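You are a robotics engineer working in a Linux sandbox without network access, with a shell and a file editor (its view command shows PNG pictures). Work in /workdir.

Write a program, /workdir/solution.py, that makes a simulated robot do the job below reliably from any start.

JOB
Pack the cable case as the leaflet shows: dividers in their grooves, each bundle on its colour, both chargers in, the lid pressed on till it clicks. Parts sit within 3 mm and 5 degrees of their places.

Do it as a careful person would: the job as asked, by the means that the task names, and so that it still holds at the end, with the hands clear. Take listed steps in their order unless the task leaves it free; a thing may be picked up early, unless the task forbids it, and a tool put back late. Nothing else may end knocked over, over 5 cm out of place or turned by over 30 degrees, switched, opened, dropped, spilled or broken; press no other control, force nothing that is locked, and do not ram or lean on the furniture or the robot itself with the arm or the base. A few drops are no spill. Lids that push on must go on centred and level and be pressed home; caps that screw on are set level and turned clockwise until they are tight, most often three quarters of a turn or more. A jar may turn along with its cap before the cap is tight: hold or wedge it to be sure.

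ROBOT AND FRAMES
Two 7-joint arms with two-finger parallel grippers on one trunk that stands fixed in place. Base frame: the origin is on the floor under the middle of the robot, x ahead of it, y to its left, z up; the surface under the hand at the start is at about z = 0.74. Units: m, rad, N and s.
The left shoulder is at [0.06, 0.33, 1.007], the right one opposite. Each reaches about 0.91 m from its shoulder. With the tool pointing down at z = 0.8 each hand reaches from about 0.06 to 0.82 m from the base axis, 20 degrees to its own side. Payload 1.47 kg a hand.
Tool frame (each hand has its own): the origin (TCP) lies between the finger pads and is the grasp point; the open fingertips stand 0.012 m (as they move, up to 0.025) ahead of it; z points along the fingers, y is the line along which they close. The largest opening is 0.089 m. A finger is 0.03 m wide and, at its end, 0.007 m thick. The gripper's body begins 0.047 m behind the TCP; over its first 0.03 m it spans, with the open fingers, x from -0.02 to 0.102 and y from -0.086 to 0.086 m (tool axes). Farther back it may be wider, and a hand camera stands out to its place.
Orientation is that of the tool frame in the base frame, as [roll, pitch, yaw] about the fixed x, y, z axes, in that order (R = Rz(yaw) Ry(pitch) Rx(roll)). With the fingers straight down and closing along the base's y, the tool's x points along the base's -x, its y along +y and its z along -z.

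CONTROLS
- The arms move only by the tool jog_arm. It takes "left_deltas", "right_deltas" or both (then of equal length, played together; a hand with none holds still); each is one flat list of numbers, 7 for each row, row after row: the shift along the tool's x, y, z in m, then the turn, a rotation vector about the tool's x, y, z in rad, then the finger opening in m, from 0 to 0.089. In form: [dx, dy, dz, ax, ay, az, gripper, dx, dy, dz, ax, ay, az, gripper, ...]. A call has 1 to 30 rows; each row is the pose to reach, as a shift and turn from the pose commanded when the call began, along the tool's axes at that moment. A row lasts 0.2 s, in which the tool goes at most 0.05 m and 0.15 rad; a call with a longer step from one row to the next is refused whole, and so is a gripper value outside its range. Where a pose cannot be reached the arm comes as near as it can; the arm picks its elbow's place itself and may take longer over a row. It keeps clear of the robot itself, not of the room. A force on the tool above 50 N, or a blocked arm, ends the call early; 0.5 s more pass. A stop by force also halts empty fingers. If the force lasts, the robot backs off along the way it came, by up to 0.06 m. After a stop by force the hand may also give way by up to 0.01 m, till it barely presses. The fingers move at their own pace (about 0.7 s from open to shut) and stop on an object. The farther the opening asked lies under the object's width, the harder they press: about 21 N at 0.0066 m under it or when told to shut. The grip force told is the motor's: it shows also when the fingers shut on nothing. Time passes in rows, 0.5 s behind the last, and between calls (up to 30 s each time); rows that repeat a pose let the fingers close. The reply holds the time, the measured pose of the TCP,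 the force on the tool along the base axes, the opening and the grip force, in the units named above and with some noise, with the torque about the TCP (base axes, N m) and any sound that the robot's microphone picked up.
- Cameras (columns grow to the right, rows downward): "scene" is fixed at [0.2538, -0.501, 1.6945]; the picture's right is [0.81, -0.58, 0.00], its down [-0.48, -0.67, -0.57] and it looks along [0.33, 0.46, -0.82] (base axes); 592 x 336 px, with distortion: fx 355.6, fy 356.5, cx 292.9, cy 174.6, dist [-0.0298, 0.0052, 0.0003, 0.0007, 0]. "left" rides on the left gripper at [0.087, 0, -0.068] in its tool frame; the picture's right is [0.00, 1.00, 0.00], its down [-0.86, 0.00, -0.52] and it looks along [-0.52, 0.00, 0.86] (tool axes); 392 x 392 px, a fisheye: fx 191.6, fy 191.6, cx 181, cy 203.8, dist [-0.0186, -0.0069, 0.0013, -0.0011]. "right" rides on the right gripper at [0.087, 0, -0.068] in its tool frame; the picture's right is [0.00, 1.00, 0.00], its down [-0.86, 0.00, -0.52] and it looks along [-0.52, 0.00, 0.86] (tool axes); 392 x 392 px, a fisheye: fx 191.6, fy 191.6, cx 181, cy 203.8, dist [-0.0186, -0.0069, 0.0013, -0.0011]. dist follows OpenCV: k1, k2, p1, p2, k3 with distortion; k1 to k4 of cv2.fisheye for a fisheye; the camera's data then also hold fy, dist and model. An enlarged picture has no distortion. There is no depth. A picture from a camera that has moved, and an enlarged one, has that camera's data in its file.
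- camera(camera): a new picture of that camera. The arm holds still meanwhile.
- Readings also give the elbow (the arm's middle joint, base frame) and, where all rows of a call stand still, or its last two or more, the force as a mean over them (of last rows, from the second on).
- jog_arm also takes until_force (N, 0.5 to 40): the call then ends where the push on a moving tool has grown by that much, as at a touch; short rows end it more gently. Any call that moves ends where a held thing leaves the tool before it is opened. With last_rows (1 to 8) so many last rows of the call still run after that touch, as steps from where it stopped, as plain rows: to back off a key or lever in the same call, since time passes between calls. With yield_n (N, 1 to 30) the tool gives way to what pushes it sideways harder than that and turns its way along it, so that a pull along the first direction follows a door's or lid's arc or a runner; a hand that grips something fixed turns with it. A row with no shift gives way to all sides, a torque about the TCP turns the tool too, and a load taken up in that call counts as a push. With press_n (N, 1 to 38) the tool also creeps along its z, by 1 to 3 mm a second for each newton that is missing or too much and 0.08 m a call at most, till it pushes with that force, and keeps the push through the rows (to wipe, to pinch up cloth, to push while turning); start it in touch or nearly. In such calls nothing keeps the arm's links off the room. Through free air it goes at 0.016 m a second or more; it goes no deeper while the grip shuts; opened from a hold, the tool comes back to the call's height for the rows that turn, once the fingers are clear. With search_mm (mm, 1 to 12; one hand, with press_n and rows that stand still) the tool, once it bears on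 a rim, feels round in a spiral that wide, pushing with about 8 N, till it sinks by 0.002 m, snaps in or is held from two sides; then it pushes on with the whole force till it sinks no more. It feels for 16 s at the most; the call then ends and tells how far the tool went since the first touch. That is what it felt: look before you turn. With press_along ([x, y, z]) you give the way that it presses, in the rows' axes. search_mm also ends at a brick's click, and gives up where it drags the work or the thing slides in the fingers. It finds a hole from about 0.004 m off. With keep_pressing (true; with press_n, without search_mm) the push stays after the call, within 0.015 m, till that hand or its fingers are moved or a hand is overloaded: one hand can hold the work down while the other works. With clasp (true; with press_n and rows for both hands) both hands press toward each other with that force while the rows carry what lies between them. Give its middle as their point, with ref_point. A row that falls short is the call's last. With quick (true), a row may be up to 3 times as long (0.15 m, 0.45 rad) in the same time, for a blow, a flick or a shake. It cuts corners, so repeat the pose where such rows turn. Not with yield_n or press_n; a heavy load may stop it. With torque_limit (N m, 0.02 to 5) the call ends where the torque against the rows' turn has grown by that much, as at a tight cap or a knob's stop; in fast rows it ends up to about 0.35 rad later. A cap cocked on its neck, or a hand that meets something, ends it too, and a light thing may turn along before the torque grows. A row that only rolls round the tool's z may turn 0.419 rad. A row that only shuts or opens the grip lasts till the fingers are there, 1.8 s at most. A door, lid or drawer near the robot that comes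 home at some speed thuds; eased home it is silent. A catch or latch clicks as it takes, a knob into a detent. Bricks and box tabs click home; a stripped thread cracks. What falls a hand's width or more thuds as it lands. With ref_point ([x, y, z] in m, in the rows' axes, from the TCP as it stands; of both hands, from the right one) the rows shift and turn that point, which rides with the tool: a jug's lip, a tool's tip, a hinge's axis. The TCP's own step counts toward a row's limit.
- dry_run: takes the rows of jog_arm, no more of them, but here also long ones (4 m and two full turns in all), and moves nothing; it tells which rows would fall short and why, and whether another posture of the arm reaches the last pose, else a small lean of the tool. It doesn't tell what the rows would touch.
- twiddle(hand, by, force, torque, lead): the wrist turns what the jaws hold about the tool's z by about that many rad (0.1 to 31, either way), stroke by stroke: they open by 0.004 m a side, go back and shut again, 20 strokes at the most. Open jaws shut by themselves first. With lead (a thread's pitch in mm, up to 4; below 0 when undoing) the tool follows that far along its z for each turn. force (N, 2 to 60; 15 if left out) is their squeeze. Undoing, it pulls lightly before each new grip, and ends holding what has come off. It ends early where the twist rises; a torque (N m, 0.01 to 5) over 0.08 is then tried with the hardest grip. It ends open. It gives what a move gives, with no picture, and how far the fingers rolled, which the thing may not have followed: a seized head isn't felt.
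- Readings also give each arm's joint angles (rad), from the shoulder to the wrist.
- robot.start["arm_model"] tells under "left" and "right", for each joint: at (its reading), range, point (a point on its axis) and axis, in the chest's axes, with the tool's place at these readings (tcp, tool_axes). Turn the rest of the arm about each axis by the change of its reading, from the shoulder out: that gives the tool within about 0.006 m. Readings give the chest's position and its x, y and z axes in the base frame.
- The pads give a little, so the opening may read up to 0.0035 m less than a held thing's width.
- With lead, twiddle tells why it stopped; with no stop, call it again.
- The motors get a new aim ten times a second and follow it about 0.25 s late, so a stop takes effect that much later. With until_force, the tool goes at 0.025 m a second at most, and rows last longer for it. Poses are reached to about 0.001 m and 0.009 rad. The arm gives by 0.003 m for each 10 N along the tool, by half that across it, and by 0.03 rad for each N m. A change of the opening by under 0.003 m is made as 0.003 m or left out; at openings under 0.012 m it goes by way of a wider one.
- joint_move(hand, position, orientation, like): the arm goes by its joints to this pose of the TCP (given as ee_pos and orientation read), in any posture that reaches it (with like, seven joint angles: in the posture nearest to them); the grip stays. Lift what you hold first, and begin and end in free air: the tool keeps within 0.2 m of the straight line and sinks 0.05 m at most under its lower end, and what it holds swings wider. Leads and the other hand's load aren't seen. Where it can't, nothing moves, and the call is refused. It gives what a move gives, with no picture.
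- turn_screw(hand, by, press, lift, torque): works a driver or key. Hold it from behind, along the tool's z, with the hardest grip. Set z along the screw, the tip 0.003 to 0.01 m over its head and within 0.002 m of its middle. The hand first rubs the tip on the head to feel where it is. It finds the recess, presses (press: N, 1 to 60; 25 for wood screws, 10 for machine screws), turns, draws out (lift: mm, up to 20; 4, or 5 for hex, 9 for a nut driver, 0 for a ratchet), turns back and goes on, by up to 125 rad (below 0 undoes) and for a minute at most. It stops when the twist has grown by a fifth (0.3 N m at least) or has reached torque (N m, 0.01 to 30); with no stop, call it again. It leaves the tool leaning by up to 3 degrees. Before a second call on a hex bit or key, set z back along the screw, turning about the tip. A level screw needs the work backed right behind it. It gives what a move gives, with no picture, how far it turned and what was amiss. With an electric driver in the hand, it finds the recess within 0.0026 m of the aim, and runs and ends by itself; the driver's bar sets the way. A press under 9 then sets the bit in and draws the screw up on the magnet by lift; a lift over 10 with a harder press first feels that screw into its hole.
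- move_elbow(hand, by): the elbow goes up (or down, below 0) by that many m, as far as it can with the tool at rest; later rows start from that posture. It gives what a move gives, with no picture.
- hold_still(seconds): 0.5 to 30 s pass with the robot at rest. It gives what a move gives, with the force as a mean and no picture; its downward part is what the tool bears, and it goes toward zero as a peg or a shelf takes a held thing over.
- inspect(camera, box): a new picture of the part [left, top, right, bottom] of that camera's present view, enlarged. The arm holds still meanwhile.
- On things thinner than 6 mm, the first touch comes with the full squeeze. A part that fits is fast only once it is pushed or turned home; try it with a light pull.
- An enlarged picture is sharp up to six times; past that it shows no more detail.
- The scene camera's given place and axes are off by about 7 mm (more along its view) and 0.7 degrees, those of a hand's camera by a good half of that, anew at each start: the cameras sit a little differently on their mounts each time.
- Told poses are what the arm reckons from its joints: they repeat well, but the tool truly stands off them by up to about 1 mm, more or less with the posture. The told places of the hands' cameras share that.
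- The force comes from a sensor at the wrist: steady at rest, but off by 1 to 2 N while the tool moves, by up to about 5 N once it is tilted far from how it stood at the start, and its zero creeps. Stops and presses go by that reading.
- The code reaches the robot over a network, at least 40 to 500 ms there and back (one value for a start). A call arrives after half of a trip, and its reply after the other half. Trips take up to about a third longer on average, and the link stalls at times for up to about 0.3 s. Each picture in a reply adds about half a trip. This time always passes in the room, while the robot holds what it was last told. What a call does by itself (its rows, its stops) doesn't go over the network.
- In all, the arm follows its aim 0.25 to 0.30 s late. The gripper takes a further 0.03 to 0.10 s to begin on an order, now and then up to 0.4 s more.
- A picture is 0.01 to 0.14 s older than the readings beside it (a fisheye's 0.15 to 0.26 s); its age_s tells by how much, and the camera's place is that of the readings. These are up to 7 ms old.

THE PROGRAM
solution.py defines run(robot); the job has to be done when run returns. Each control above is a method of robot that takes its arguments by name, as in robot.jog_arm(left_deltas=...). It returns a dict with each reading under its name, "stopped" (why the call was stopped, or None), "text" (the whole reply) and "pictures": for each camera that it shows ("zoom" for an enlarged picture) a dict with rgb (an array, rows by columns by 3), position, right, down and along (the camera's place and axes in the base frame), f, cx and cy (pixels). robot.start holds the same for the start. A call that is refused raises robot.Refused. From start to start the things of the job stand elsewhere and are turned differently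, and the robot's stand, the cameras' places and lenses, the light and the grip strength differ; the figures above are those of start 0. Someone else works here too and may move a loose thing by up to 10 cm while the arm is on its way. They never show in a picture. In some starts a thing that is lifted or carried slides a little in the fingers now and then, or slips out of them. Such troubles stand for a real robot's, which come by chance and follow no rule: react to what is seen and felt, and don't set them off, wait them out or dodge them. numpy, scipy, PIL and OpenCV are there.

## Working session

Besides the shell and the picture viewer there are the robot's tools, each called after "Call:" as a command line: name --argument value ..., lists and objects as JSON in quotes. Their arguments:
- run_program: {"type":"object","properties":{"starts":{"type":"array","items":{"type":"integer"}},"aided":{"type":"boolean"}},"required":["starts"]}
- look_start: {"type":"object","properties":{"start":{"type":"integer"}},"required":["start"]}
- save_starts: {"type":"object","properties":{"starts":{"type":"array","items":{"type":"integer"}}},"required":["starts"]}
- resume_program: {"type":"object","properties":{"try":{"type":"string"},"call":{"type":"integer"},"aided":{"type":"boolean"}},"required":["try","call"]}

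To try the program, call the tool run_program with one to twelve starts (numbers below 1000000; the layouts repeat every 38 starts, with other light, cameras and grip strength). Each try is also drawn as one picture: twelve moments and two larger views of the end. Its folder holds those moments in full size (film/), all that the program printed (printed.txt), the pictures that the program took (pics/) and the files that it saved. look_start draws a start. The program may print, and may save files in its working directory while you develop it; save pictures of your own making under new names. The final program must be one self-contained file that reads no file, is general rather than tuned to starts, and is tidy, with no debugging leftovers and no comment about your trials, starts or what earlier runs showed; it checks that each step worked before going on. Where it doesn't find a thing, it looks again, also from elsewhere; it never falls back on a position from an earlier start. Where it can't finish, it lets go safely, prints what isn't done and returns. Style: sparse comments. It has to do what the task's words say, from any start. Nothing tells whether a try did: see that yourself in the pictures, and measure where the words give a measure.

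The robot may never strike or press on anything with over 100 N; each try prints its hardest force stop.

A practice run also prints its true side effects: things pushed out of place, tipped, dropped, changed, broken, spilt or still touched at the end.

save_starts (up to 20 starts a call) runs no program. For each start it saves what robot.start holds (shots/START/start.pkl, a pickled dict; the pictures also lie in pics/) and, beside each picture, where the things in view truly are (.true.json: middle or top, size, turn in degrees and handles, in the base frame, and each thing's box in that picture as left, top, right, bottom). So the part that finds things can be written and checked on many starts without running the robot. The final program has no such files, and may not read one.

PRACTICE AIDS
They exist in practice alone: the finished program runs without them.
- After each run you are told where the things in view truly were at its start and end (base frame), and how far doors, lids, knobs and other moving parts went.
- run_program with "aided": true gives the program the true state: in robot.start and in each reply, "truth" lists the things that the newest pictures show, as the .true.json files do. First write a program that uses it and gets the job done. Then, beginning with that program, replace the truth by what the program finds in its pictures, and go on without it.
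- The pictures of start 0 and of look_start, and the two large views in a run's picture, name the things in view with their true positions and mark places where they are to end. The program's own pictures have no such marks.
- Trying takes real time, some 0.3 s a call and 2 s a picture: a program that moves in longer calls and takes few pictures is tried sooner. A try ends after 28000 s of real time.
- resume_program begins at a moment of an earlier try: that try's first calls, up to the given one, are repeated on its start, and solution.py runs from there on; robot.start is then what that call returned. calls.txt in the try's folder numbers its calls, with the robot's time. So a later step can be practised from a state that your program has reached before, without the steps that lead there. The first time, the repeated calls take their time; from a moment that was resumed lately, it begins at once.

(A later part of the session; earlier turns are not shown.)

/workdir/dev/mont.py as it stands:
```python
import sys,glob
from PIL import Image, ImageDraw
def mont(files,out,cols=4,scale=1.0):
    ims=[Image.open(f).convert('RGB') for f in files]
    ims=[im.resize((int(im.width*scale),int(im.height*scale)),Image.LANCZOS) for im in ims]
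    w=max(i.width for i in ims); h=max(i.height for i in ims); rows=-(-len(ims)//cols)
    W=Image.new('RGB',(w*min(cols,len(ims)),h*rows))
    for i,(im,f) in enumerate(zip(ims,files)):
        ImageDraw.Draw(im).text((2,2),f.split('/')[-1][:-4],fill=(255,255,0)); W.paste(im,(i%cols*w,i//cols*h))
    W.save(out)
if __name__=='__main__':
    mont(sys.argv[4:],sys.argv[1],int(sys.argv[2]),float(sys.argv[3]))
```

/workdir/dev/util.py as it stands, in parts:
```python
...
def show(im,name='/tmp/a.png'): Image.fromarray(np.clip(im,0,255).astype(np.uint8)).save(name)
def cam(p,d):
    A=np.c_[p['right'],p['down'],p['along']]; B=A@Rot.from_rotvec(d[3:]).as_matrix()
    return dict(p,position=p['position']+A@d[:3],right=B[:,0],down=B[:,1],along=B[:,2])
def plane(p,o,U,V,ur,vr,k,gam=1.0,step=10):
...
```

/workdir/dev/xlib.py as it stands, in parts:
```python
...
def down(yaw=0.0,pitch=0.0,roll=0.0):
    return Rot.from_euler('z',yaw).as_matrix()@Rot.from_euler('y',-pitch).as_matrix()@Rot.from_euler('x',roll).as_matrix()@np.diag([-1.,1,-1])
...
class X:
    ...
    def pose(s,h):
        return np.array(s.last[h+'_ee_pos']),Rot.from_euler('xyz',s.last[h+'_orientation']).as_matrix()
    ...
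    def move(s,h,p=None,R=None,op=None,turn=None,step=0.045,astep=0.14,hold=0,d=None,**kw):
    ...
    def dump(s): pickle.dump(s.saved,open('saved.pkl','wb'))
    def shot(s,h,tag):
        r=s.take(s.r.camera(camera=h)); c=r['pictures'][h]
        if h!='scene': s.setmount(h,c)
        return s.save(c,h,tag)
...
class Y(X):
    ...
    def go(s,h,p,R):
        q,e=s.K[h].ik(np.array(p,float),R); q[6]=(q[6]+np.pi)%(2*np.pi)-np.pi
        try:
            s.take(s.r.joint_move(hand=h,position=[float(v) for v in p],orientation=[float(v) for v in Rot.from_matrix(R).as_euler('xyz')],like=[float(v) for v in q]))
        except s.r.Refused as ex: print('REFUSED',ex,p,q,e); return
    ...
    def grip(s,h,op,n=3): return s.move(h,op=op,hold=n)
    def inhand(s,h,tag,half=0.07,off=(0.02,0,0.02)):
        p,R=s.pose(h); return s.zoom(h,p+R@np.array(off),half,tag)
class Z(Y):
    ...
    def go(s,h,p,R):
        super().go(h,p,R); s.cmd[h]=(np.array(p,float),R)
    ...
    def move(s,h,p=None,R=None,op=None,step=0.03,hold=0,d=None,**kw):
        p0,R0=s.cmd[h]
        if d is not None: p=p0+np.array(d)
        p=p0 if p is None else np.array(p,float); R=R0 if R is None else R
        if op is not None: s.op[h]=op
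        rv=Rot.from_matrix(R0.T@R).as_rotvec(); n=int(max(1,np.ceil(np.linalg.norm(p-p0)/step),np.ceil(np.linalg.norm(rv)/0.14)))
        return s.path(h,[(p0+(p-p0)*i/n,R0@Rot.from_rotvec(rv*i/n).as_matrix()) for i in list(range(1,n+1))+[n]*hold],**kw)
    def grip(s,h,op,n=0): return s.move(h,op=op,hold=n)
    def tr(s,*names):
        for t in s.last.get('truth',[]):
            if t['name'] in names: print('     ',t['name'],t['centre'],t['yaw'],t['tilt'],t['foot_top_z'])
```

```bash
cd /workdir/dev; python3 - <<'E'
import json,glob,numpy as np
for s in range(38):
    f=glob.glob(f'../shots/{s}/pics/*scene*.true.json') or glob.glob(f'../shots/{s}/*scene*.true.json')
    T=json.load(open(f[0])); T=T if isinstance(T,list) else T.get('things',T)
    B=[t for t in T if t['name']=='cable bundle']; c=[t for t in T if t['name']=='cable case'][0]['centre']
    if max(t['tilt'] for t in B)<9: print(s,c[:2],[(round(np.hypot(t['centre'][0]-.06,t['centre'][1]-.33),2),t['yaw']) for t in B])
E
cat > e10.py <<'E'
def run(robot):
    x=Z(robot); c=np.array(x.T('cable case')[0]['centre']); c[2]=0.748; c[0]=round((c[0]-0.0445)*20)/20+0.0445
    def near(p,name='cable bundle'):
        t=min([t for t in x.last['truth'] if t['name']==name],key=lambda t:np.linalg.norm(np.array(t['centre'][:2])-p[:2])); return t
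    def fmt(t,o): return f"{np.round((np.array(t['centre'])-o)*1000,0)} y{t['yaw']:.0f} t{t['tilt']}"
    h='left'; x.go('right',[0.34,-0.33,1.0],down(0.5))
    B=x.T('cable bundle'); k=PICK(B,c); dy=[-0.0015,0,0,0.001,-0.002][k]; t=B[k]; print('colour',k)
    a=np.radians(t['yaw']); w=np.array(t['centre'])+Rot.from_euler('z',a).apply([0.0055,0,0]); R=down(a+np.pi); W=c+[0,0.04,0]
    x.go(h,[w[0],w[1],0.86],R); x.move(h,[w[0],w[1],0.748+0.004+0.025],op=0.038); x.grip(h,0); x.move(h,d=[0,0,0.08])
    x.go(h,W+[0.0055,0,0.11],down(np.pi)); x.move(h,W+[0.0055,0,0.0332]); x.grip(h,0.038); x.move(h,d=[0,0,0.06]); x.move(h,R=down(np.pi,-0.52),op=0.02); x.shot(h,'lay')
    for th,u,z in [(30,-54,16)]*3+[(30,-54,14),(30,-52,16),(30,-54,18),(40,-50,16),(40,-50,16),(20,-57,17),(20,-57,17)]:
        t=near(W); a=np.radians(t['yaw']); R=down(a+np.pi,-np.radians(th)); off=R@[-0.015,0,0.025]
        w=np.array(t['centre'])+Rot.from_euler('z',a).apply([u/1000,dy,0]); w[2]=0.752+z/1000
        x.move(h,w-off+[0,0,0.025],R,op=0.02); x.move(h,w-off); f=x.last[h+'_force']; s=fmt(near(W),np.array(t['centre'])*[1,1,0]+[0,0,0.748]); x.grip(h,0); f2=x.last[h+'_force']; wd=x.last[h+'_opening']
        x.move(h,d=[0,0,0.03]); R=down(np.pi,-np.radians(th)); off=R@[-0.015,0,0.025]; w=W+[u/1000,dy,0.0045+z/1000]
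        x.move(h,w-off+[0,0,0.03],R); a0=fmt(near(W),W)
        if len(x.saved)<2: x.inhand(h,'held',0.08,(0.04,0,0.04))
        x.move(h,w-off); x.grip(h,0.0145); x.move(h,d=[0,0,0.025])
        print(th,u,z,'F',f[2],f2[2],f'w {wd*1000:.1f}',a0,'->',fmt(near(W),W))
    x.tr('cable case')
def PICK(B,c):
    return {(71,):0}.get((0,),None) or KEY[int(round(B[3]['yaw']))]
E
```

```text
0 [0.544, -0.01] [(np.float64(0.71), -71.0), (np.float64(0.44), -177.0), (np.float64(0.59), 30.0), (np.float64(0.49), 106.0), (np.float64(0.67), 0.0)]
2 [0.544, -0.01] [(np.float64(0.66), 3.0), (np.float64(0.69), -107.0), (np.float64(0.43), -85.0), (np.float64(0.51), -5.0), (np.float64(0.69), 0.0)]
5 [0.544, -0.01] [(np.float64(0.66), 3.0), (np.float64(0.63), -5.0), (np.float64(0.51), 125.0), (np.float64(0.51), -5.0), (np.float64(0.67), 0.0)]
6 [0.595, 0.04] [(np.float64(0.71), 3.0), (np.float64(0.73), -149.0), (np.float64(0.63), -83.0), (np.float64(0.58), -88.0), (np.float64(0.71), 0.0)]
7 [0.545, 0.04] [(np.float64(0.66), 3.0), (np.float64(0.47), -19.0), (np.float64(0.52), 9.0), (np.float64(0.51), 178.0), (np.float64(0.66), 0.0)]
8 [0.595, 0.04] [(np.float64(0.71), 3.0), (np.float64(0.67), -28.0), (np.float64(0.54), -149.0), (np.float64(0.53), -175.0), (np.float64(0.71), 0.0)]
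9 [0.544, -0.01] [(np.float64(0.66), 3.0), (np.float64(0.65), -2.0), (np.float64(0.46), 132.0), (np.float64(0.46), -2.0), (np.float64(0.6), -6.0)]
11 [0.594, -0.06] [(np.float64(0.71), 3.0), (np.float64(0.66), -108.0), (np.float64(0.53), -48.0), (np.float64(0.57), -5.0), (np.float64(0.73), 0.0)]
13 [0.544, -0.01] [(np.float64(0.66), 3.0), (np.float64(0.61), 19.0), (np.float64(0.46), -22.0), (np.float64(0.51), -5.0), (np.float64(0.65), 168.0)]
14 [0.545, 0.09] [(np.float64(0.66), 3.0), (np.float64(0.62), 7.0), (np.float64(0.49), -14.0), (np.float64(0.5), -169.0), (np.float64(0.66), 0.0)]
15 [0.544, -0.06] [(np.float64(0.5), -172.0), (np.float64(0.64), -140.0), (np.float64(0.5), 6.0), (np.float64(0.52), -5.0), (np.float64(0.68), 125.0)]
16 [0.595, 0.09] [(np.float64(0.71), 3.0), (np.float64(0.73), -118.0), (np.float64(0.59), 116.0), (np.float64(0.58), 171.0), (np.float64(0.71), 0.0)]
17 [0.544, -0.01] [(np.float64(0.66), 3.0), (np.float64(0.7), -117.0), (np.float64(0.48), 179.0), (np.float64(0.51), -5.0), (np.float64(0.67), 0.0)]
18 [0.594, -0.06] [(np.float64(0.71), 3.0), (np.float64(0.7), -2.0), (np.float64(0.57), 97.0), (np.float64(0.57), -5.0), (np.float64(0.73), 0.0)]
19 [0.545, 0.04] [(np.float64(0.66), 3.0), (np.float64(0.65), 156.0), (np.float64(0.48), -53.0), (np.float64(0.54), 72.0), (np.float64(0.66), 0.0)]
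21 [0.594, -0.06] [(np.float64(0.71), 3.0), (np.float64(0.65), 166.0), (np.float64(0.52), 48.0), (np.float64(0.58), -147.0), (np.float64(0.73), 0.0)]
22 [0.544, -0.01] [(np.float64(0.66), 3.0), (np.float64(0.65), -3.0), (np.float64(0.51), -3.0), (np.float64(0.48), -13.0), (np.float64(0.67), 0.0)]
25 [0.544, -0.01] [(np.float64(0.7), 125.0), (np.float64(0.58), -176.0), (np.float64(0.46), 133.0), (np.float64(0.51), -5.0), (np.float64(0.67), 0.0)]
27 [0.594, -0.01] [(np.float64(0.71), 3.0), (np.float64(0.64), -89.0), (np.float64(0.55), 6.0), (np.float64(0.56), -5.0), (np.float64(0.77), -85.0)]
30 [0.595, -0.06] [(np.float64(0.71), 3.0), (np.float64(0.7), -2.0), (np.float64(0.57), -46.0), (np.float64(0.57), -5.0), (np.float64(0.73), 0.0)]
31 [0.545, -0.06] [(np.float64(0.66), 3.0), (np.float64(0.61), -128.0), (np.float64(0.49), -31.0), (np.float64(0.5), 6.0), (np.float64(0.68), 0.0)]
32 [0.544, -0.06] [(np.float64(0.66), 3.0), (np.float64(0.63), -106.0), (np.float64(0.49), -53.0), (np.float64(0.49), 13.0), (np.float64(0.68), 0.0)]
34 [0.545, 0.09] [(np.float64(0.66), 3.0), (np.float64(0.69), -118.0), (np.float64(0.49), 67.0), (np.float64(0.48), 172.0), (np.float64(0.66), 0.0)]
36 [0.545, 0.04] [(np.float64(0.66), 3.0), (np.float64(0.65), -2.0), (np.float64(0.45), -81.0), (np.float64(0.48), -150.0), (np.float64(0.66), 0.0)]
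37 [0.594, -0.01] [(np.float64(0.71), 3.0), (np.float64(0.7), -2.0), (np.float64(0.57), -119.0), (np.float64(0.56), -5.0), (np.float64(0.72), 0.0)]
```

```bash
cd /workdir/dev; sed -i '/^def PICK/,$d' e10.py; cat >> e10.py <<'E'
def PICK(B,c): return {-19:1,19:2,7:0,-177:3,-3:4}[int(round(B[1]['yaw']))]
E
cat xlib.py kin.py e10.py > ../solution.py
```

```text
(no output)
```

Call:
run_program --starts '[7,13,14,0,22]' --aided true

```text
start 7: the program ran to its end; ended at 99 s after 92 calls; force stops 0; side effects: none; picture: runs/016_start7/film.png
truly, at the start (base frame, m): case divider middle [0.51, -0.24, 0.766], turned -90.0 degrees; case divider middle [0.546, -0.24, 0.766], turned -90.0 degrees; case divider middle [0.582, -0.24, 0.766], turned -90.0 degrees; case divider middle [0.618, -0.24, 0.766], turned -90.0 degrees; cable bundle middle [0.716, 0.321, 0.761], turned 3.0 degrees; cable bundle middle [0.533, 0.373, 0.761], turned -19.0 degrees; cable bundle middle [0.569, 0.233, 0.761], turned 9.0 degrees; cable bundle middle [0.574, 0.306, 0.761], turned 178.0 degrees; cable bundle middle [0.716, 0.252, 0.761], turned 0.0 degrees; travel charger middle [0.681, -0.194, 0.759], turned -49.0 degrees; travel charger middle [0.724, -0.269, 0.759], turned -75.0 degrees; case lid middle [0.708, 0.02, 0.762], turned 92.0 degrees; cable case middle [0.545, 0.04, 0.766], turned -90.0 degrees; orange t-shirt middle [0.537, -0.485, 0.767], its own corners (two of the hem, then the upper outer ends) [[0.528, -0.524, 0.746], [0.546, -0.538, 0.745], [0.628, -0.492, 0.746], [0.458, -0.581, 0.745]], the middle of its top edge [0.488, -0.481, 0.745], 25% lying open; green work board middle [0.628, 0.04, 0.75], turned -90.0 degrees; laundry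 basket middle [0.55, -0.492, 0.76], turned -90.0 degrees
truly, at the end (base frame, m): case divider middle [0.51, -0.24, 0.766], turned -90.0 degrees; case divider middle [0.546, -0.24, 0.766], turned -90.0 degrees; case divider middle [0.582, -0.24, 0.766], turned -90.0 degrees; case divider middle [0.618, -0.24, 0.766], turned -90.0 degrees; cable bundle middle [0.716, 0.321, 0.761], turned 3.0 degrees; cable bundle middle [0.544, 0.079, 0.765], turned 1.0 degrees; cable bundle middle [0.569, 0.233, 0.761], turned 9.0 degrees; cable bundle middle [0.574, 0.306, 0.761], turned 178.0 degrees; cable bundle middle [0.716, 0.252, 0.761], turned 0.0 degrees; travel charger middle [0.681, -0.194, 0.759], turned -49.0 degrees; travel charger middle [0.724, -0.269, 0.759], turned -75.0 degrees; case lid middle [0.708, 0.02, 0.762], turned 92.0 degrees; cable case middle [0.544, 0.04, 0.766], turned -90.0 degrees; green work board middle [0.628, 0.04, 0.75], turned -90.0 degrees; orange t-shirt middle [0.537, -0.485, 0.767], its own corners (two of the hem, then the upper outer ends) [[0.528, -0.524, 0.746], [0.546, -0.538, 0.745], [0.628, -0.492, 0.746], [0.458, -0.581, 0.745]], the middle of its top edge [0.488, -0.481, 0.745], 25% lying open; laundry basket middle [0.55, -0.492, 0.76], turned -90.0 degrees
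colour 1
30 -54 16 F -0.2 -0.4 w 11.1 [ 1. -1. 47.] y1 t0 -> [-0. -2. 17.] y0 t0
30 -54 16 F -0.7 0.2 w 11.1 [ 1. -1. 47.] y1 t0 -> [ 1.  0. 17.] y1 t0
30 -54 16 F 0.0 0.0 w 11.1 [-0. -1. 45.] y0 t3 -> [-0. -2. 17.] y0 t0
30 -54 14 F 0.4 0.4 w 11.1 [-0. -1. 47.] y0 t0 -> [-0. -1. 17.] y0 t0
30 -52 16 F -0.3 -0.5 w 11.1 [-0.  0. 47.] y1 t1 -> [-0.  0. 17.] y1 t0
30 -54 18 F -0.2 0.4 w 11.1 [-0. -1. 47.] y1 t1 -> [-0. -1. 17.] y1 t0
40 -50 16 F -0.1 0.0 w 11.1 [-0.  0. 47.] y2 t0 -> [-0.  0. 17.] y2 t0
40 -50 16 F -0.1 -0.1 w 11.1 [ 1. -1. 47.] y0 t0 -> [ 1. -1. 17.] y0 t0
20 -57 17 F -0.2 -0.2 w 11.1 [-0.  0. 46.] y1 t1 -> [-0.  0. 17.] y1 t0
20 -57 17 F -0.1 0.1 w 11.1 [ 1. -1. 47.] y1 t1 -> [-0. -1. 17.] y1 t0
      cable case [0.544, 0.04, 0.766] -90.0 0 [0.748, 0.784]

start 13: the program ran to its end; ended at 128 s after 92 calls; force stops 0; side effects: none; picture: runs/016_start13/film.png
truly, at the start (base frame, m): case divider middle [0.51, -0.29, 0.766], turned -90.0 degrees; case divider middle [0.546, -0.29, 0.766], turned -90.0 degrees; case divider middle [0.582, -0.29, 0.766], turned -90.0 degrees; case divider middle [0.618, -0.29, 0.766], turned -90.0 degrees; cable bundle middle [0.716, 0.271, 0.761], turned 3.0 degrees; cable bundle middle [0.67, 0.335, 0.761], turned 19.0 degrees; cable bundle middle [0.524, 0.344, 0.761], turned -22.0 degrees; cable bundle middle [0.561, 0.225, 0.761], turned -5.0 degrees; cable bundle middle [0.699, 0.203, 0.761], turned 168.0 degrees; travel charger middle [0.713, -0.23, 0.759], turned 51.0 degrees; travel charger middle [0.455, -0.291, 0.759], turned 110.0 degrees; case lid middle [0.718, -0.01, 0.762], turned -90.0 degrees; orange t-shirt middle [0.537, -0.535, 0.767], its own corners (two of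 the hem, then the upper outer ends) [[0.528, -0.574, 0.746], [0.546, -0.588, 0.745], [0.628, -0.542, 0.746], [0.458, -0.631, 0.745]], the middle of its top edge [0.488, -0.531, 0.745], 25% lying open; cable case middle [0.544, -0.01, 0.766], turned -90.0 degrees; laundry basket middle [0.55, -0.542, 0.76], turned -90.0 degrees; green work board middle [0.628, -0.01, 0.75], turned -90.0 degrees
truly, at the end (base frame, m): case divider middle [0.51, -0.29, 0.766], turned -90.0 degrees; case divider middle [0.546, -0.29, 0.766], turned -90.0 degrees; case divider middle [0.582, -0.29, 0.766], turned -90.0 degrees; case divider middle [0.618, -0.29, 0.766], turned -90.0 degrees; cable bundle middle [0.716, 0.271, 0.761], turned 3.0 degrees; cable bundle middle [0.67, 0.335, 0.761], turned 19.0 degrees; cable bundle middle [0.545, 0.03, 0.765], turned 1.0 degrees; cable bundle middle [0.561, 0.225, 0.761], turned -5.0 degrees; cable bundle middle [0.699, 0.203, 0.761], turned 168.0 degrees; travel charger middle [0.713, -0.23, 0.759], turned 51.0 degrees; travel charger middle [0.455, -0.291, 0.759], turned 110.0 degrees; case lid middle [0.718, -0.01, 0.762], turned -90.0 degrees; cable case middle [0.544, -0.01, 0.766], turned -90.0 degrees; green work board middle [0.628, -0.01, 0.75], turned -90.0 degrees; orange t-shirt middle [0.537, -0.535, 0.767], its own corners (two of the hem, then the upper outer ends) [[0.528, -0.574, 0.746], [0.546, -0.588, 0.745], [0.628, -0.542, 0.746], [0.458, -0.631, 0.745]], the middle of its top edge [0.488, -0.531, 0.745], 25% lying open; laundry basket middle [0.55, -0.542, 0.76], turned -90.0 degrees
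colour 2
30 -54 16 F 0.5 0.9 w 11.6 [-0. -1. 48.] y1 t5 -> [-0. -1. 17.] y2 t0
30 -54 16 F 1.1 1.2 w 11.6 [-0. -1. 46.] y1 t3 -> [-0. -1. 17.] y1 t0
30 -54 16 F 0.5 0.9 w 11.6 [-0. -1. 47.] y1 t5 -> [-0.  0. 17.] y1 t0
30 -54 14 F 2.4 1.6 w 11.6 [ 1.  0. 47.] y3 t4 -> [ 1.  1. 17.] y3 t0
30 -52 16 F 0.5 1.1 w 11.6 [ 1. -1. 47.] y1 t4 -> [ 1.  0. 17.] y1 t0
30 -54 18 F 0.9 1.0 w 11.2 [-0. -1. 48.] y0 t5 -> [-0. -1. 17.] y1 t0
40 -50 16 F 1.1 0.8 w 11.6 [-0. -1. 47.] y1 t4 -> [ 1.  0. 17.] y1 t0
40 -50 16 F 1.2 1.4 w 11.6 [-0. -1. 47.] y1 t3 -> [ 1. -1. 17.] y2 t0
20 -57 17 F 0.5 0.8 w 11.6 [-0. -1. 47.] y0 t6 -> [ 1. -1. 17.] y1 t0
20 -57 17 F 0.9 0.7 w 11.6 [-0.  0. 47.] y1 t6 -> [ 1.  0. 17.] y1 t0
      cable case [0.544, -0.01, 0.766] -90.0 0 [0.748, 0.784]

start 14: the program ran to its end; ended at 109 s after 92 calls; force stops 0; side effects: none; picture: runs/016_start14/film.png
truly, at the start (base frame, m): case divider middle [0.51, -0.19, 0.766], turned -90.0 degrees; case divider middle [0.546, -0.19, 0.766], turned -90.0 degrees; case divider middle [0.582, -0.19, 0.766], turned -90.0 degrees; case divider middle [0.618, -0.19, 0.766], turned -90.0 degrees; cable bundle middle [0.716, 0.371, 0.761], turned 3.0 degrees; cable bundle middle [0.668, 0.44, 0.761], turned 7.0 degrees; cable bundle middle [0.538, 0.414, 0.761], turned -14.0 degrees; cable bundle middle [0.555, 0.293, 0.761], turned -169.0 degrees; cable bundle middle [0.716, 0.302, 0.761], turned 0.0 degrees; travel charger middle [0.756, -0.114, 0.759], turned 53.0 degrees; travel charger middle [0.775, -0.232, 0.759], turned -175.0 degrees; case lid middle [0.718, 0.09, 0.762], turned -90.0 degrees; cable case middle [0.545, 0.09, 0.766], turned -90.0 degrees; green work board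 middle [0.628, 0.09, 0.75], turned -90.0 degrees; orange t-shirt middle [0.537, -0.435, 0.767], its own corners (two of the hem, then the upper outer ends) [[0.528, -0.474, 0.746], [0.546, -0.488, 0.745], [0.628, -0.442, 0.746], [0.458, -0.531, 0.745]], the middle of its top edge [0.488, -0.431, 0.745], 25% lying open; laundry basket middle [0.55, -0.442, 0.76], turned -90.0 degrees
truly, at the end (base frame, m): case divider middle [0.51, -0.19, 0.766], turned -90.0 degrees; case divider middle [0.546, -0.19, 0.766], turned -90.0 degrees; case divider middle [0.582, -0.19, 0.766], turned -90.0 degrees; case divider middle [0.618, -0.19, 0.766], turned -90.0 degrees; cable bundle middle [0.545, 0.13, 0.765], turned 0.0 degrees; cable bundle middle [0.668, 0.44, 0.761], turned 7.0 degrees; cable bundle middle [0.538, 0.414, 0.761], turned -14.0 degrees; cable bundle middle [0.555, 0.293, 0.761], turned -169.0 degrees; cable bundle middle [0.716, 0.302, 0.761], turned 0.0 degrees; travel charger middle [0.756, -0.114, 0.759], turned 53.0 degrees; travel charger middle [0.775, -0.232, 0.759], turned -175.0 degrees; case lid middle [0.718, 0.09, 0.762], turned -90.0 degrees; cable case middle [0.544, 0.09, 0.766], turned -90.0 degrees; green work board middle [0.628, 0.09, 0.75], turned -90.0 degrees; orange t-shirt middle [0.537, -0.435, 0.767], its own corners (two of the hem, then the upper outer ends) [[0.528, -0.474, 0.746], [0.546, -0.488, 0.745], [0.628, -0.442, 0.746], [0.458, -0.531, 0.745]], the middle of its top edge [0.488, -0.431, 0.745], 25% lying open; laundry basket middle [0.55, -0.442, 0.76], turned -90.0 degrees
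colour 0
30 -54 16 F -0.4 0.2 w 11.0 [ 1. -1. 48.] y0 t2 -> [-0.  0. 17.] y-1 t0
30 -54 16 F 0.0 0.1 w 11.0 [-0.  0. 46.] y0 t1 -> [-0.  0. 17.] y0 t0
30 -54 16 F 0.0 0.1 w 11.0 [ 1.  0. 48.] y0 t0 -> [ 1.  0. 17.] y0 t0
30 -54 14 F -0.3 0.2 w 11.8 [ 1. -2. 49.] y-2 t7 -> [ 1. -3. 17.] y-2 t0
30 -52 16 F -0.1 0.0 w 11.0 [-0.  1. 47.] y1 t0 -> [-0.  1. 17.] y1 t0
30 -54 18 F -0.5 0.1 w 11.0 [ 1. -1. 47.] y0 t0 -> [-0.  1. 17.] y0 t0
40 -50 16 F 0.0 0.4 w 11.0 [ 1.  0. 48.] y-1 t1 -> [ 1.  0. 17.] y-1 t0
40 -50 16 F -0.8 -0.4 w 11.0 [-0.  1. 47.] y0 t0 -> [ 1.  1. 17.] y0 t0
20 -57 17 F -0.3 -0.3 w 11.0 [-0.  0. 47.] y0 t1 -> [-0.  0. 17.] y-1 t0
20 -57 17 F -0.4 -0.1 w 11.0 [ 1.  1. 47.] y0 t1 -> [ 1.  0. 17.] y0 t0
      cable case [0.544, 0.09, 0.766] -90.0 0 [0.748, 0.784]

start 0: the program ran to its end; ended at 115 s after 92 calls; force stops 0; side effects: none; picture: runs/016_start0/film.png
truly, at the start (base frame, m): case divider middle [0.51, -0.29, 0.766], turned -90.0 degrees; case divider middle [0.546, -0.29, 0.766], turned -90.0 degrees; case divider middle [0.582, -0.29, 0.766], turned -90.0 degrees; case divider middle [0.618, -0.29, 0.766], turned -90.0 degrees; cable bundle middle [0.765, 0.31, 0.761], turned -71.0 degrees; cable bundle middle [0.498, 0.37, 0.761], turned -177.0 degrees; cable bundle middle [0.653, 0.344, 0.761], turned 30.0 degrees; cable bundle middle [0.543, 0.261, 0.761], turned 106.0 degrees; cable bundle middle [0.716, 0.202, 0.761], turned 0.0 degrees; travel charger middle [0.458, -0.335, 0.759], turned 158.0 degrees; travel charger middle [0.75, -0.345, 0.759], turned 24.0 degrees; case lid middle [0.718, -0.01, 0.762], turned -90.0 degrees; cable case middle [0.544, -0.01, 0.766], turned -90.0 degrees; green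 work board middle [0.628, -0.01, 0.75], turned -90.0 degrees; orange t-shirt middle [0.537, -0.535, 0.767], its own corners (two of the hem, then the upper outer ends) [[0.528, -0.574, 0.746], [0.546, -0.588, 0.745], [0.628, -0.542, 0.746], [0.458, -0.631, 0.745]], the middle of its top edge [0.488, -0.531, 0.745], 25% lying open
truly, at the end (base frame, m): case divider middle [0.51, -0.29, 0.766], turned -90.0 degrees; case divider middle [0.546, -0.29, 0.766], turned -90.0 degrees; case divider middle [0.582, -0.29, 0.766], turned -90.0 degrees; case divider middle [0.618, -0.29, 0.766], turned -90.0 degrees; cable bundle middle [0.765, 0.31, 0.761], turned -71.0 degrees; cable bundle middle [0.498, 0.37, 0.761], turned -177.0 degrees; cable bundle middle [0.653, 0.344, 0.761], turned 30.0 degrees; cable bundle middle [0.545, 0.03, 0.765], turned -1.0 degrees; cable bundle middle [0.716, 0.202, 0.761], turned 0.0 degrees; travel charger middle [0.458, -0.335, 0.759], turned 158.0 degrees; travel charger middle [0.75, -0.345, 0.759], turned 24.0 degrees; case lid middle [0.718, -0.01, 0.762], turned -90.0 degrees; cable case middle [0.544, -0.01, 0.766], turned -90.0 degrees; green work board middle [0.628, -0.01, 0.75], turned -90.0 degrees; orange t-shirt middle [0.537, -0.535, 0.767], its own corners (two of the hem, then the upper outer ends) [[0.528, -0.574, 0.746], [0.546, -0.588, 0.745], [0.628, -0.542, 0.746], [0.458, -0.631, 0.745]], the middle of its top edge [0.488, -0.531, 0.745], 25% lying open; laundry basket middle [0.55, -0.542, 0.76], turned -90.0 degrees
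colour 3
30 -54 16 F -0.1 0.2 w 11.2 [ 1.  1. 48.] y0 t0 -> [-0.  0. 17.] y0 t0
30 -54 16 F 0.0 -0.1 w 11.2 [-0.  0. 47.] y0 t0 -> [-0.  0. 17.] y0 t0
30 -54 16 F 0.1 0.5 w 11.2 [ 2.  0. 47.] y0 t0 -> [ 1.  0. 17.] y-1 t0
30 -54 14 F 0.1 0.1 w 11.2 [-0.  0. 47.] y0 t0 -> [-0.  0. 17.] y0 t0
30 -52 16 F 0.1 0.0 w 11.2 [-0.  0. 48.] y0 t0 -> [-0.  0. 17.] y0 t0
30 -54 18 F 0.2 0.2 w 11.2 [ 1.  1. 48.] y0 t0 -> [-0.  1. 17.] y0 t0
40 -50 16 F 0.0 -0.2 w 11.2 [ 1.  0. 47.] y0 t1 -> [-0.  0. 17.] y-1 t0
40 -50 16 F 0.1 0.1 w 11.2 [ 1.  1. 47.] y0 t0 -> [ 1.  1. 17.] y0 t0
20 -57 17 F 0.1 0.0 w 11.2 [-0.  0. 48.] y-1 t0 -> [-0.  0. 17.] y-1 t0
20 -57 17 F 0.0 0.1 w 11.2 [ 1.  0. 48.] y-1 t0 -> [ 1.  0. 17.] y-1 t0
      cable case [0.544, -0.01, 0.766] -90.0 0 [0.748, 0.784]

start 22: the program ran to its end; ended at 96 s after 92 calls; force stops 0; side effects: none; picture: runs/016_start22/film.png
truly, at the start (base frame, m): case divider middle [0.51, -0.29, 0.766], turned -90.0 degrees; case divider middle [0.546, -0.29, 0.766], turned -90.0 degrees; case divider middle [0.582, -0.29, 0.766], turned -90.0 degrees; case divider middle [0.618, -0.29, 0.766], turned -90.0 degrees; cable bundle middle [0.716, 0.271, 0.761], turned 3.0 degrees; cable bundle middle [0.708, 0.385, 0.753], turned -3.0 degrees; cable bundle middle [0.573, 0.312, 0.761], turned -3.0 degrees; cable bundle middle [0.53, 0.234, 0.761], turned -13.0 degrees; cable bundle middle [0.716, 0.202, 0.761], turned 0.0 degrees; travel charger middle [0.667, -0.242, 0.759], turned -131.0 degrees; travel charger middle [0.674, -0.329, 0.759], turned 82.0 degrees; case lid middle [0.718, -0.01, 0.762], turned -90.0 degrees; cable case middle [0.544, -0.01, 0.766], turned -90.0 degrees; green work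 board middle [0.628, -0.01, 0.75], turned -90.0 degrees
truly, at the end (base frame, m): case divider middle [0.51, -0.29, 0.766], turned -90.0 degrees; case divider middle [0.546, -0.29, 0.766], turned -90.0 degrees; case divider middle [0.582, -0.29, 0.766], turned -90.0 degrees; case divider middle [0.618, -0.29, 0.766], turned -90.0 degrees; cable bundle middle [0.716, 0.271, 0.761], turned 3.0 degrees; cable bundle middle [0.708, 0.385, 0.753], turned -3.0 degrees; cable bundle middle [0.573, 0.312, 0.761], turned -3.0 degrees; cable bundle middle [0.53, 0.234, 0.761], turned -13.0 degrees; cable bundle middle [0.545, 0.031, 0.765], turned -1.0 degrees; travel charger middle [0.667, -0.242, 0.759], turned -131.0 degrees; travel charger middle [0.674, -0.329, 0.759], turned 82.0 degrees; case lid middle [0.718, -0.01, 0.762], turned -90.0 degrees; cable case middle [0.543, -0.01, 0.766], turned -90.0 degrees; green work board middle [0.628, -0.01, 0.75], turned -90.0 degrees; orange t-shirt middle [0.537, -0.535, 0.767], its own corners (two of the hem, then the upper outer ends) [[0.528, -0.574, 0.746], [0.546, -0.588, 0.745], [0.628, -0.542, 0.746], [0.458, -0.631, 0.745]], the middle of its top edge [0.488, -0.531, 0.745], 25% lying open; laundry basket middle [0.55, -0.542, 0.76], turned -90.0 degrees
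colour 4
30 -54 16 F -0.1 -0.1 w 11.2 [ 1.  1. 48.] y0 t0 -> [ 1.  1. 17.] y0 t0
30 -54 16 F -0.8 0.6 w 11.2 [-1.  0. 47.] y-1 t0 -> [-0.  1. 17.] y-1 t0
30 -54 16 F 0.0 0.2 w 11.2 [-0.  1. 47.] y0 t0 -> [-1.  1. 17.] y0 t0
30 -54 14 F 3.2 3.2 w 11.2 [-0.  0. 47.] y0 t0 -> [-1.  0. 17.] y0 t0
30 -52 16 F -0.1 0.3 w 11.2 [ 1.  1. 47.] y0 t0 -> [ 1.  1. 17.] y-1 t0
30 -54 18 F 0.0 -0.4 w 11.2 [-0.  1. 47.] y0 t0 -> [-0.  1. 17.] y-1 t0
40 -50 16 F 0.2 1.3 w 11.2 [-0.  0. 47.] y-1 t0 -> [-0.  1. 17.] y-1 t0
40 -50 16 F 0.1 0.1 w 11.2 [-0.  1. 47.] y-1 t0 -> [ 1.  1. 17.] y-1 t0
20 -57 17 F 0.5 -0.1 w 11.2 [-0.  1. 47.] y0 t0 -> [-0.  1. 17.] y0 t0
20 -57 17 F 0.0 -0.1 w 11.2 [ 1.  1. 48.] y-1 t0 -> [ 1.  1. 17.] y-1 t0
      cable case [0.543, -0.01, 0.766] -90.0 0 [0.748, 0.784]
```

```bash
cd /workdir/dev; python3 - <<'E'
from util import *
S=pickle.load(open('../runs/005_start4/saved.pkl','rb')); g,c,m,v=pickle.load(open('geo.pkl','rb'))
print({k:round(float(a),2) for k,a in g.items()},c,m)
ims=[]
for i in (15,16,17):
    p=cam(S[i],m[S[i]['hand']]); print((p['position']-c[:3])*1000)
    ims.append(plane(p,c[:3]+[0,0,0.004],[1,0,0],[0,-1,0],(-80,80),(75,165),5,0.45,10))
a=np.vstack(ims[:2]); b=np.vstack([ims[2],ims[2]*0]); show(np.hstack([a,b]))
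E
```

```text
{'ox': 69.61, 'oy': 154.44, 'ix': 63.76, 'iy': 148.26, 'w0': -83.24, 'w1': -79.17, 'top': 35.3, 'fl': 3.7, 'p0': -57.54, 'pitch': 45.81, 'pw': 15.99, 'pl': 57.8, 'px': 0.04, 'g0': -34.95, 'gp': 45.79, 'gw': 1.87, 'gd': 66.72} [0.5452 0.0398 0.7488 0.0004] {'left': array([ 0.0039, -0.0026, -0.0083, -0.0063,  0.0033,  0.003 ]), 'right': array([ 0.0009,  0.0013,  0.0051, -0.0007, -0.0028,  0.0046])}
[-46.9177 -99.4251 214.7294]
[-46.9174 -99.5249 214.7301]
[-46.9178 -99.5244 214.7294]
```

View /tmp/a.png

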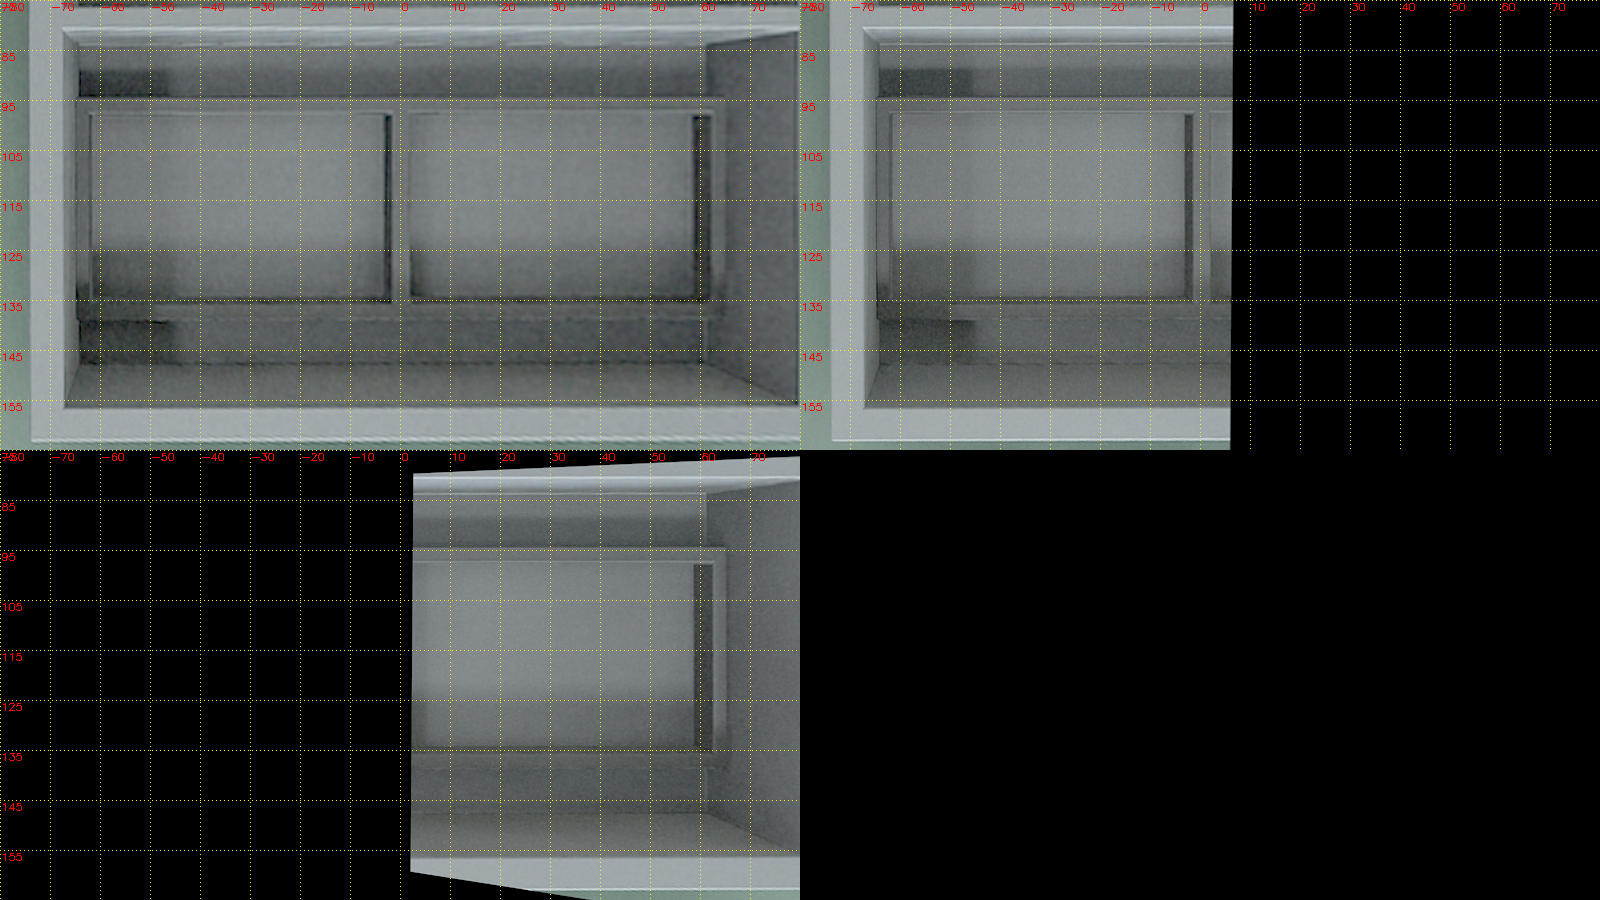

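```bash
cd /workdir; python3 dev/mont.py /tmp/a.png 4 1.0 runs/005_start4/x1[89]*.png runs/005_start4/x2[01]*.png runs/010_start5/x0[0-7]*.png; ls runs/010_start5 runs/016_start7
```

```text
runs/010_start5:
calls.txt
film
film.png
pics
printed.txt
saved.pkl
solution.py
x00_ch.png
x01_ch.png
x02_ch.png
x03_chover.png
x04_chin.png
x05_chout.png
x06_handle.png
x07_lid.png
x08_lidover.png
x09_lidover.png
x10_lidover.png

runs/016_start7:
calls.txt
film
film.png
pics
printed.txt
solution.py
x00_lay.png
x01_held.png
```

View /tmp/a.png

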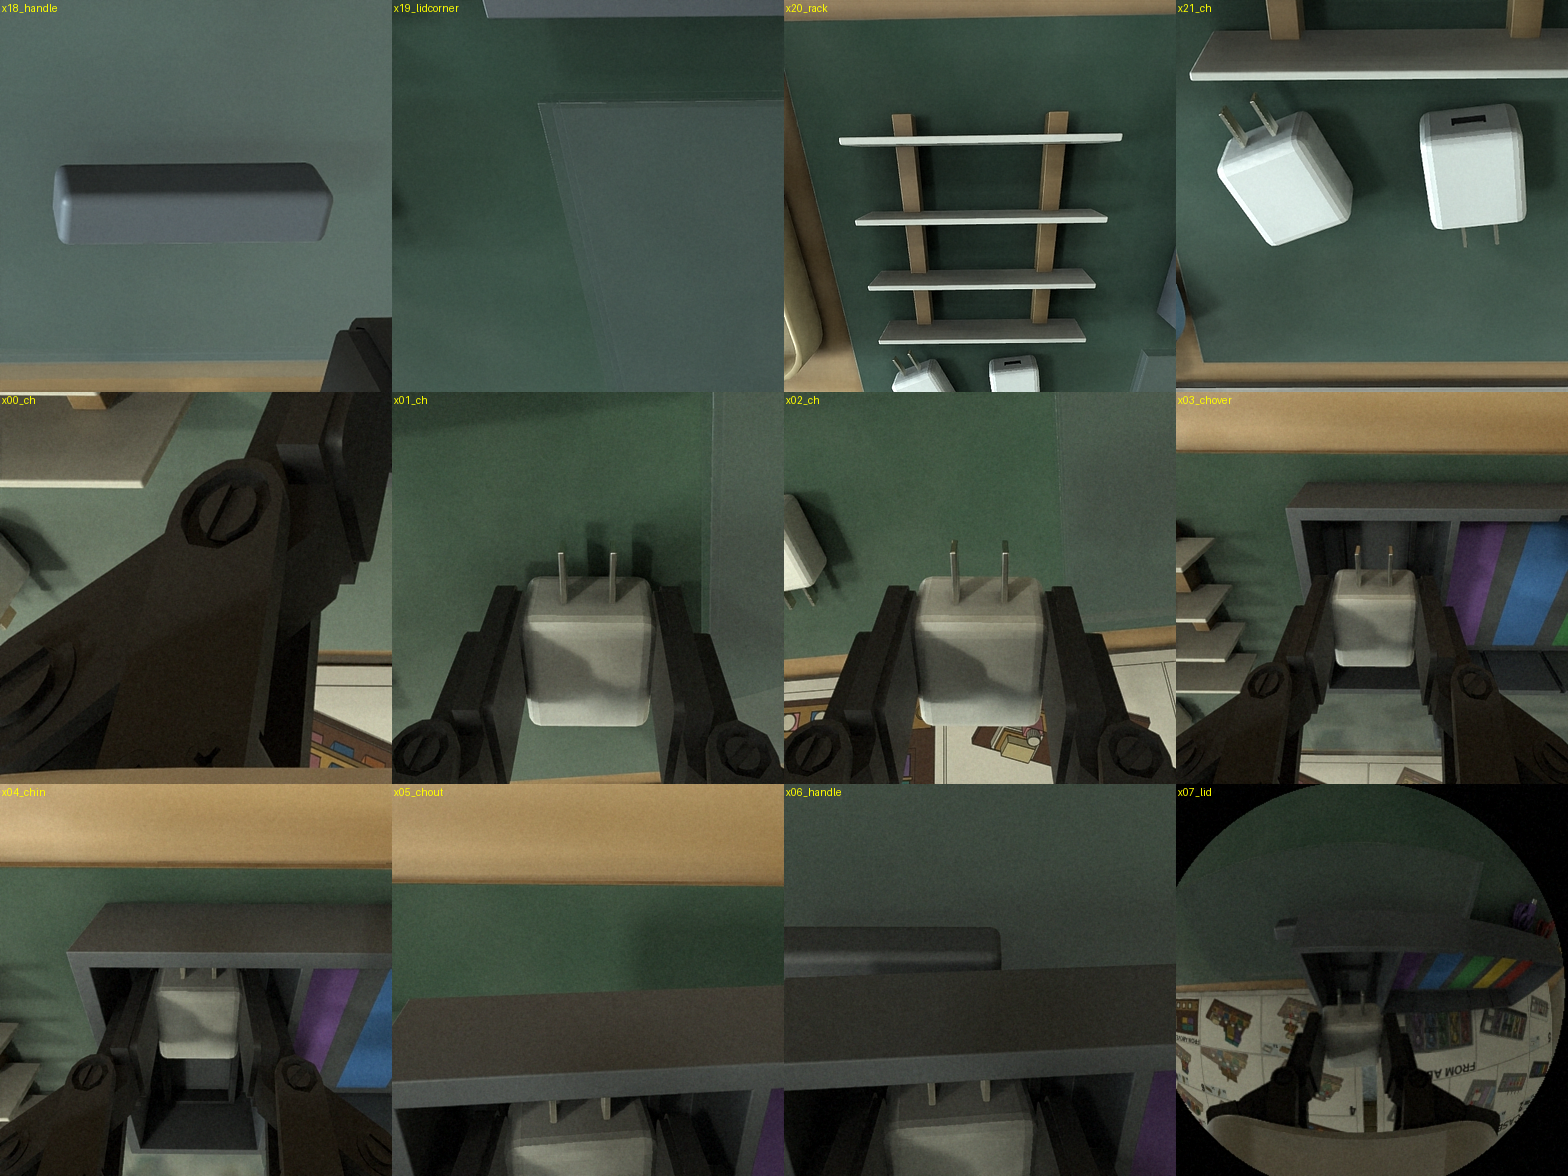

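```bash
cd /workdir/dev; cat > e11.py <<'E'
def run(robot):
    x=Z(robot); c=np.array(x.T('cable case')[0]['centre']); c[2]=0.748; c[0]=round((c[0]-0.0445)*20)/20+0.0445
    def near(p,name):
        t=min([t for t in x.last['truth'] if t['name']==name],key=lambda t:np.linalg.norm(np.array(t['centre'][:2])-p[:2])); return t
    def fmt(t,o): return f"{np.round((np.array(t['centre'])-o)*1000,0)} y{t['yaw']:.0f} t{t['tilt']}"
    def st(tag,o,name):
        r=x.last; print(tag,'tip',np.round((x.pose(h)[0]-o)*1000-[0,0,24.3],1),'F',r[h+'_force'],'op',r[h+'_opening'],r[h+'_grip_force'],fmt(near(o,name),o),'case',fmt(near(c,'cable case'),c),(r['stopped'] or '')[:20],[l for l in r['text'].split('\n') if 'sound' in l or 'hear' in l or 'click' in l])
    if c[1]<0:
        h='right'; x.go('left',[0.34,0.33,1.0],down(-0.5)); N='travel charger'
        t=x.T(N)[0]; a=np.radians(t['yaw']); R=down(a-np.pi/2); b=np.array(t['centre'])+Rot.from_euler('z',a-np.pi/2).apply([0.008,0,0])
        x.go(h,b+[-0.03,0,0.09],R); x.move(h,[b[0],b[1],0.81],op=0.055); x.move(h,[b[0],b[1],0.748+0.016+0.0243]); x.grip(h,0); x.move(h,d=[0,0,0.06])
        P=c+[0.031,-0.11625,0]; G=P+[0.0075,0,0.0243]
        x.go(h,G+[0,0,0.075],down()); x.shot(h,'a'); st('over',P,N)
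        for d in ([0,0.003,0],[0.003,0,0],[0,0,0]):
            x.move(h,G+d+[0,0,0.034]); x.move(h,G+d+[0,0,0.017],step=0.0012,until_force=3); st(f'down {d}',P,N); x.move(h,d=[0,0,0.016])
        for dy in (0,0.0005,-0.0005,0.0009,-0.0009):
            x.move(h,G+[0,dy,0.034]); x.move(h,G+[0,dy,0.017],step=0.0012,until_force=3); st(f'seat {dy}',P,N)
            x.grip(h,0.0372); st('  open',P,N); x.move(h,d=[0,0,0.012],step=0.003); st('  up',P,N)
            x.move(h,G+[0,0,0.031]); x.move(h,G+[0,0,0.020],step=0.0012,until_force=3); x.grip(h,0); st('  regrip',P,N)
        for dy in (0,0.0008,-0.0008):
            x.move(h,G+[0,dy,0.034]); x.move(h,G+[0,dy,0.028],step=0.0012,until_force=3); st(f'hover {dy}',P,N)
            x.grip(h,0.044); st('  drop',P,N); x.move(h,d=[0,0,0.004]); x.grip(h,0.0372)
            x.move(h,G+[0,0,0.031]); x.move(h,G+[0,0,0.020],step=0.0012,until_force=3); x.grip(h,0); st('  regrip',P,N)
    else:
        h='left'; x.go('right',[0.34,-0.33,1.0],down(0.5)); N='case lid'; L=np.array(x.T(N)[0]['centre']); L[2]=0.748; L[0]=c[0]+0.1735
        R=down(np.pi/2,0,0); x.go(h,L+[-0.06,0,0.11],R); x.grip(h,0.03)
        x.move(h,L+[0,0,0.07]); x.move(h,L+[0,0,0.035],step=0.002,until_force=3); st('plate',L,N); x.move(h,d=[0,0,0.002]); x.grip(h,0); st('grip',L,N)
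        x.move(h,d=[0,0,0.05],hold=3); st('lift',L,N); x.shot(h,'lid'); x.move(h,c+[0,0,x.cmd[h][0][2]-0.748]); st('over',c,N); z=x.cmd[h][0][2]
        for d in ([0,0.003,0],[0.003,0,0],[0,0.0015,0],[0.0015,0,0],[0,0,0]):
            x.move(h,c+d+[0,0,z-0.748-0.01]); x.move(h,d=[0,0,-0.02],step=0.0012,until_force=5); st(f'down {d}',c,N)
            if any(d): x.move(h,d=[0,0,0.012])
        x.shot(h,'lid')
        for f in (10,20,35):
            x.move(h,d=[0,0,-0.025],step=0.002,until_force=f); st(f'press {f}',c,N)
        print([l for l in x.last['text'].split('\n') if not l.startswith(('left','right','chest'))])
        x.move(h,hold=4,press_n=35); st('press_n',c,N); print([l for l in x.last['text'].split('\n') if not l.startswith(('left','right','chest'))])
        x.grip(h,0.03); x.move(h,d=[0,0,0.06]); st('end',c,N); x.shot(h,'lid')
    x.dump()
E
cat xlib.py kin.py e11.py > ../solution.py
```

```text
(no output)
```

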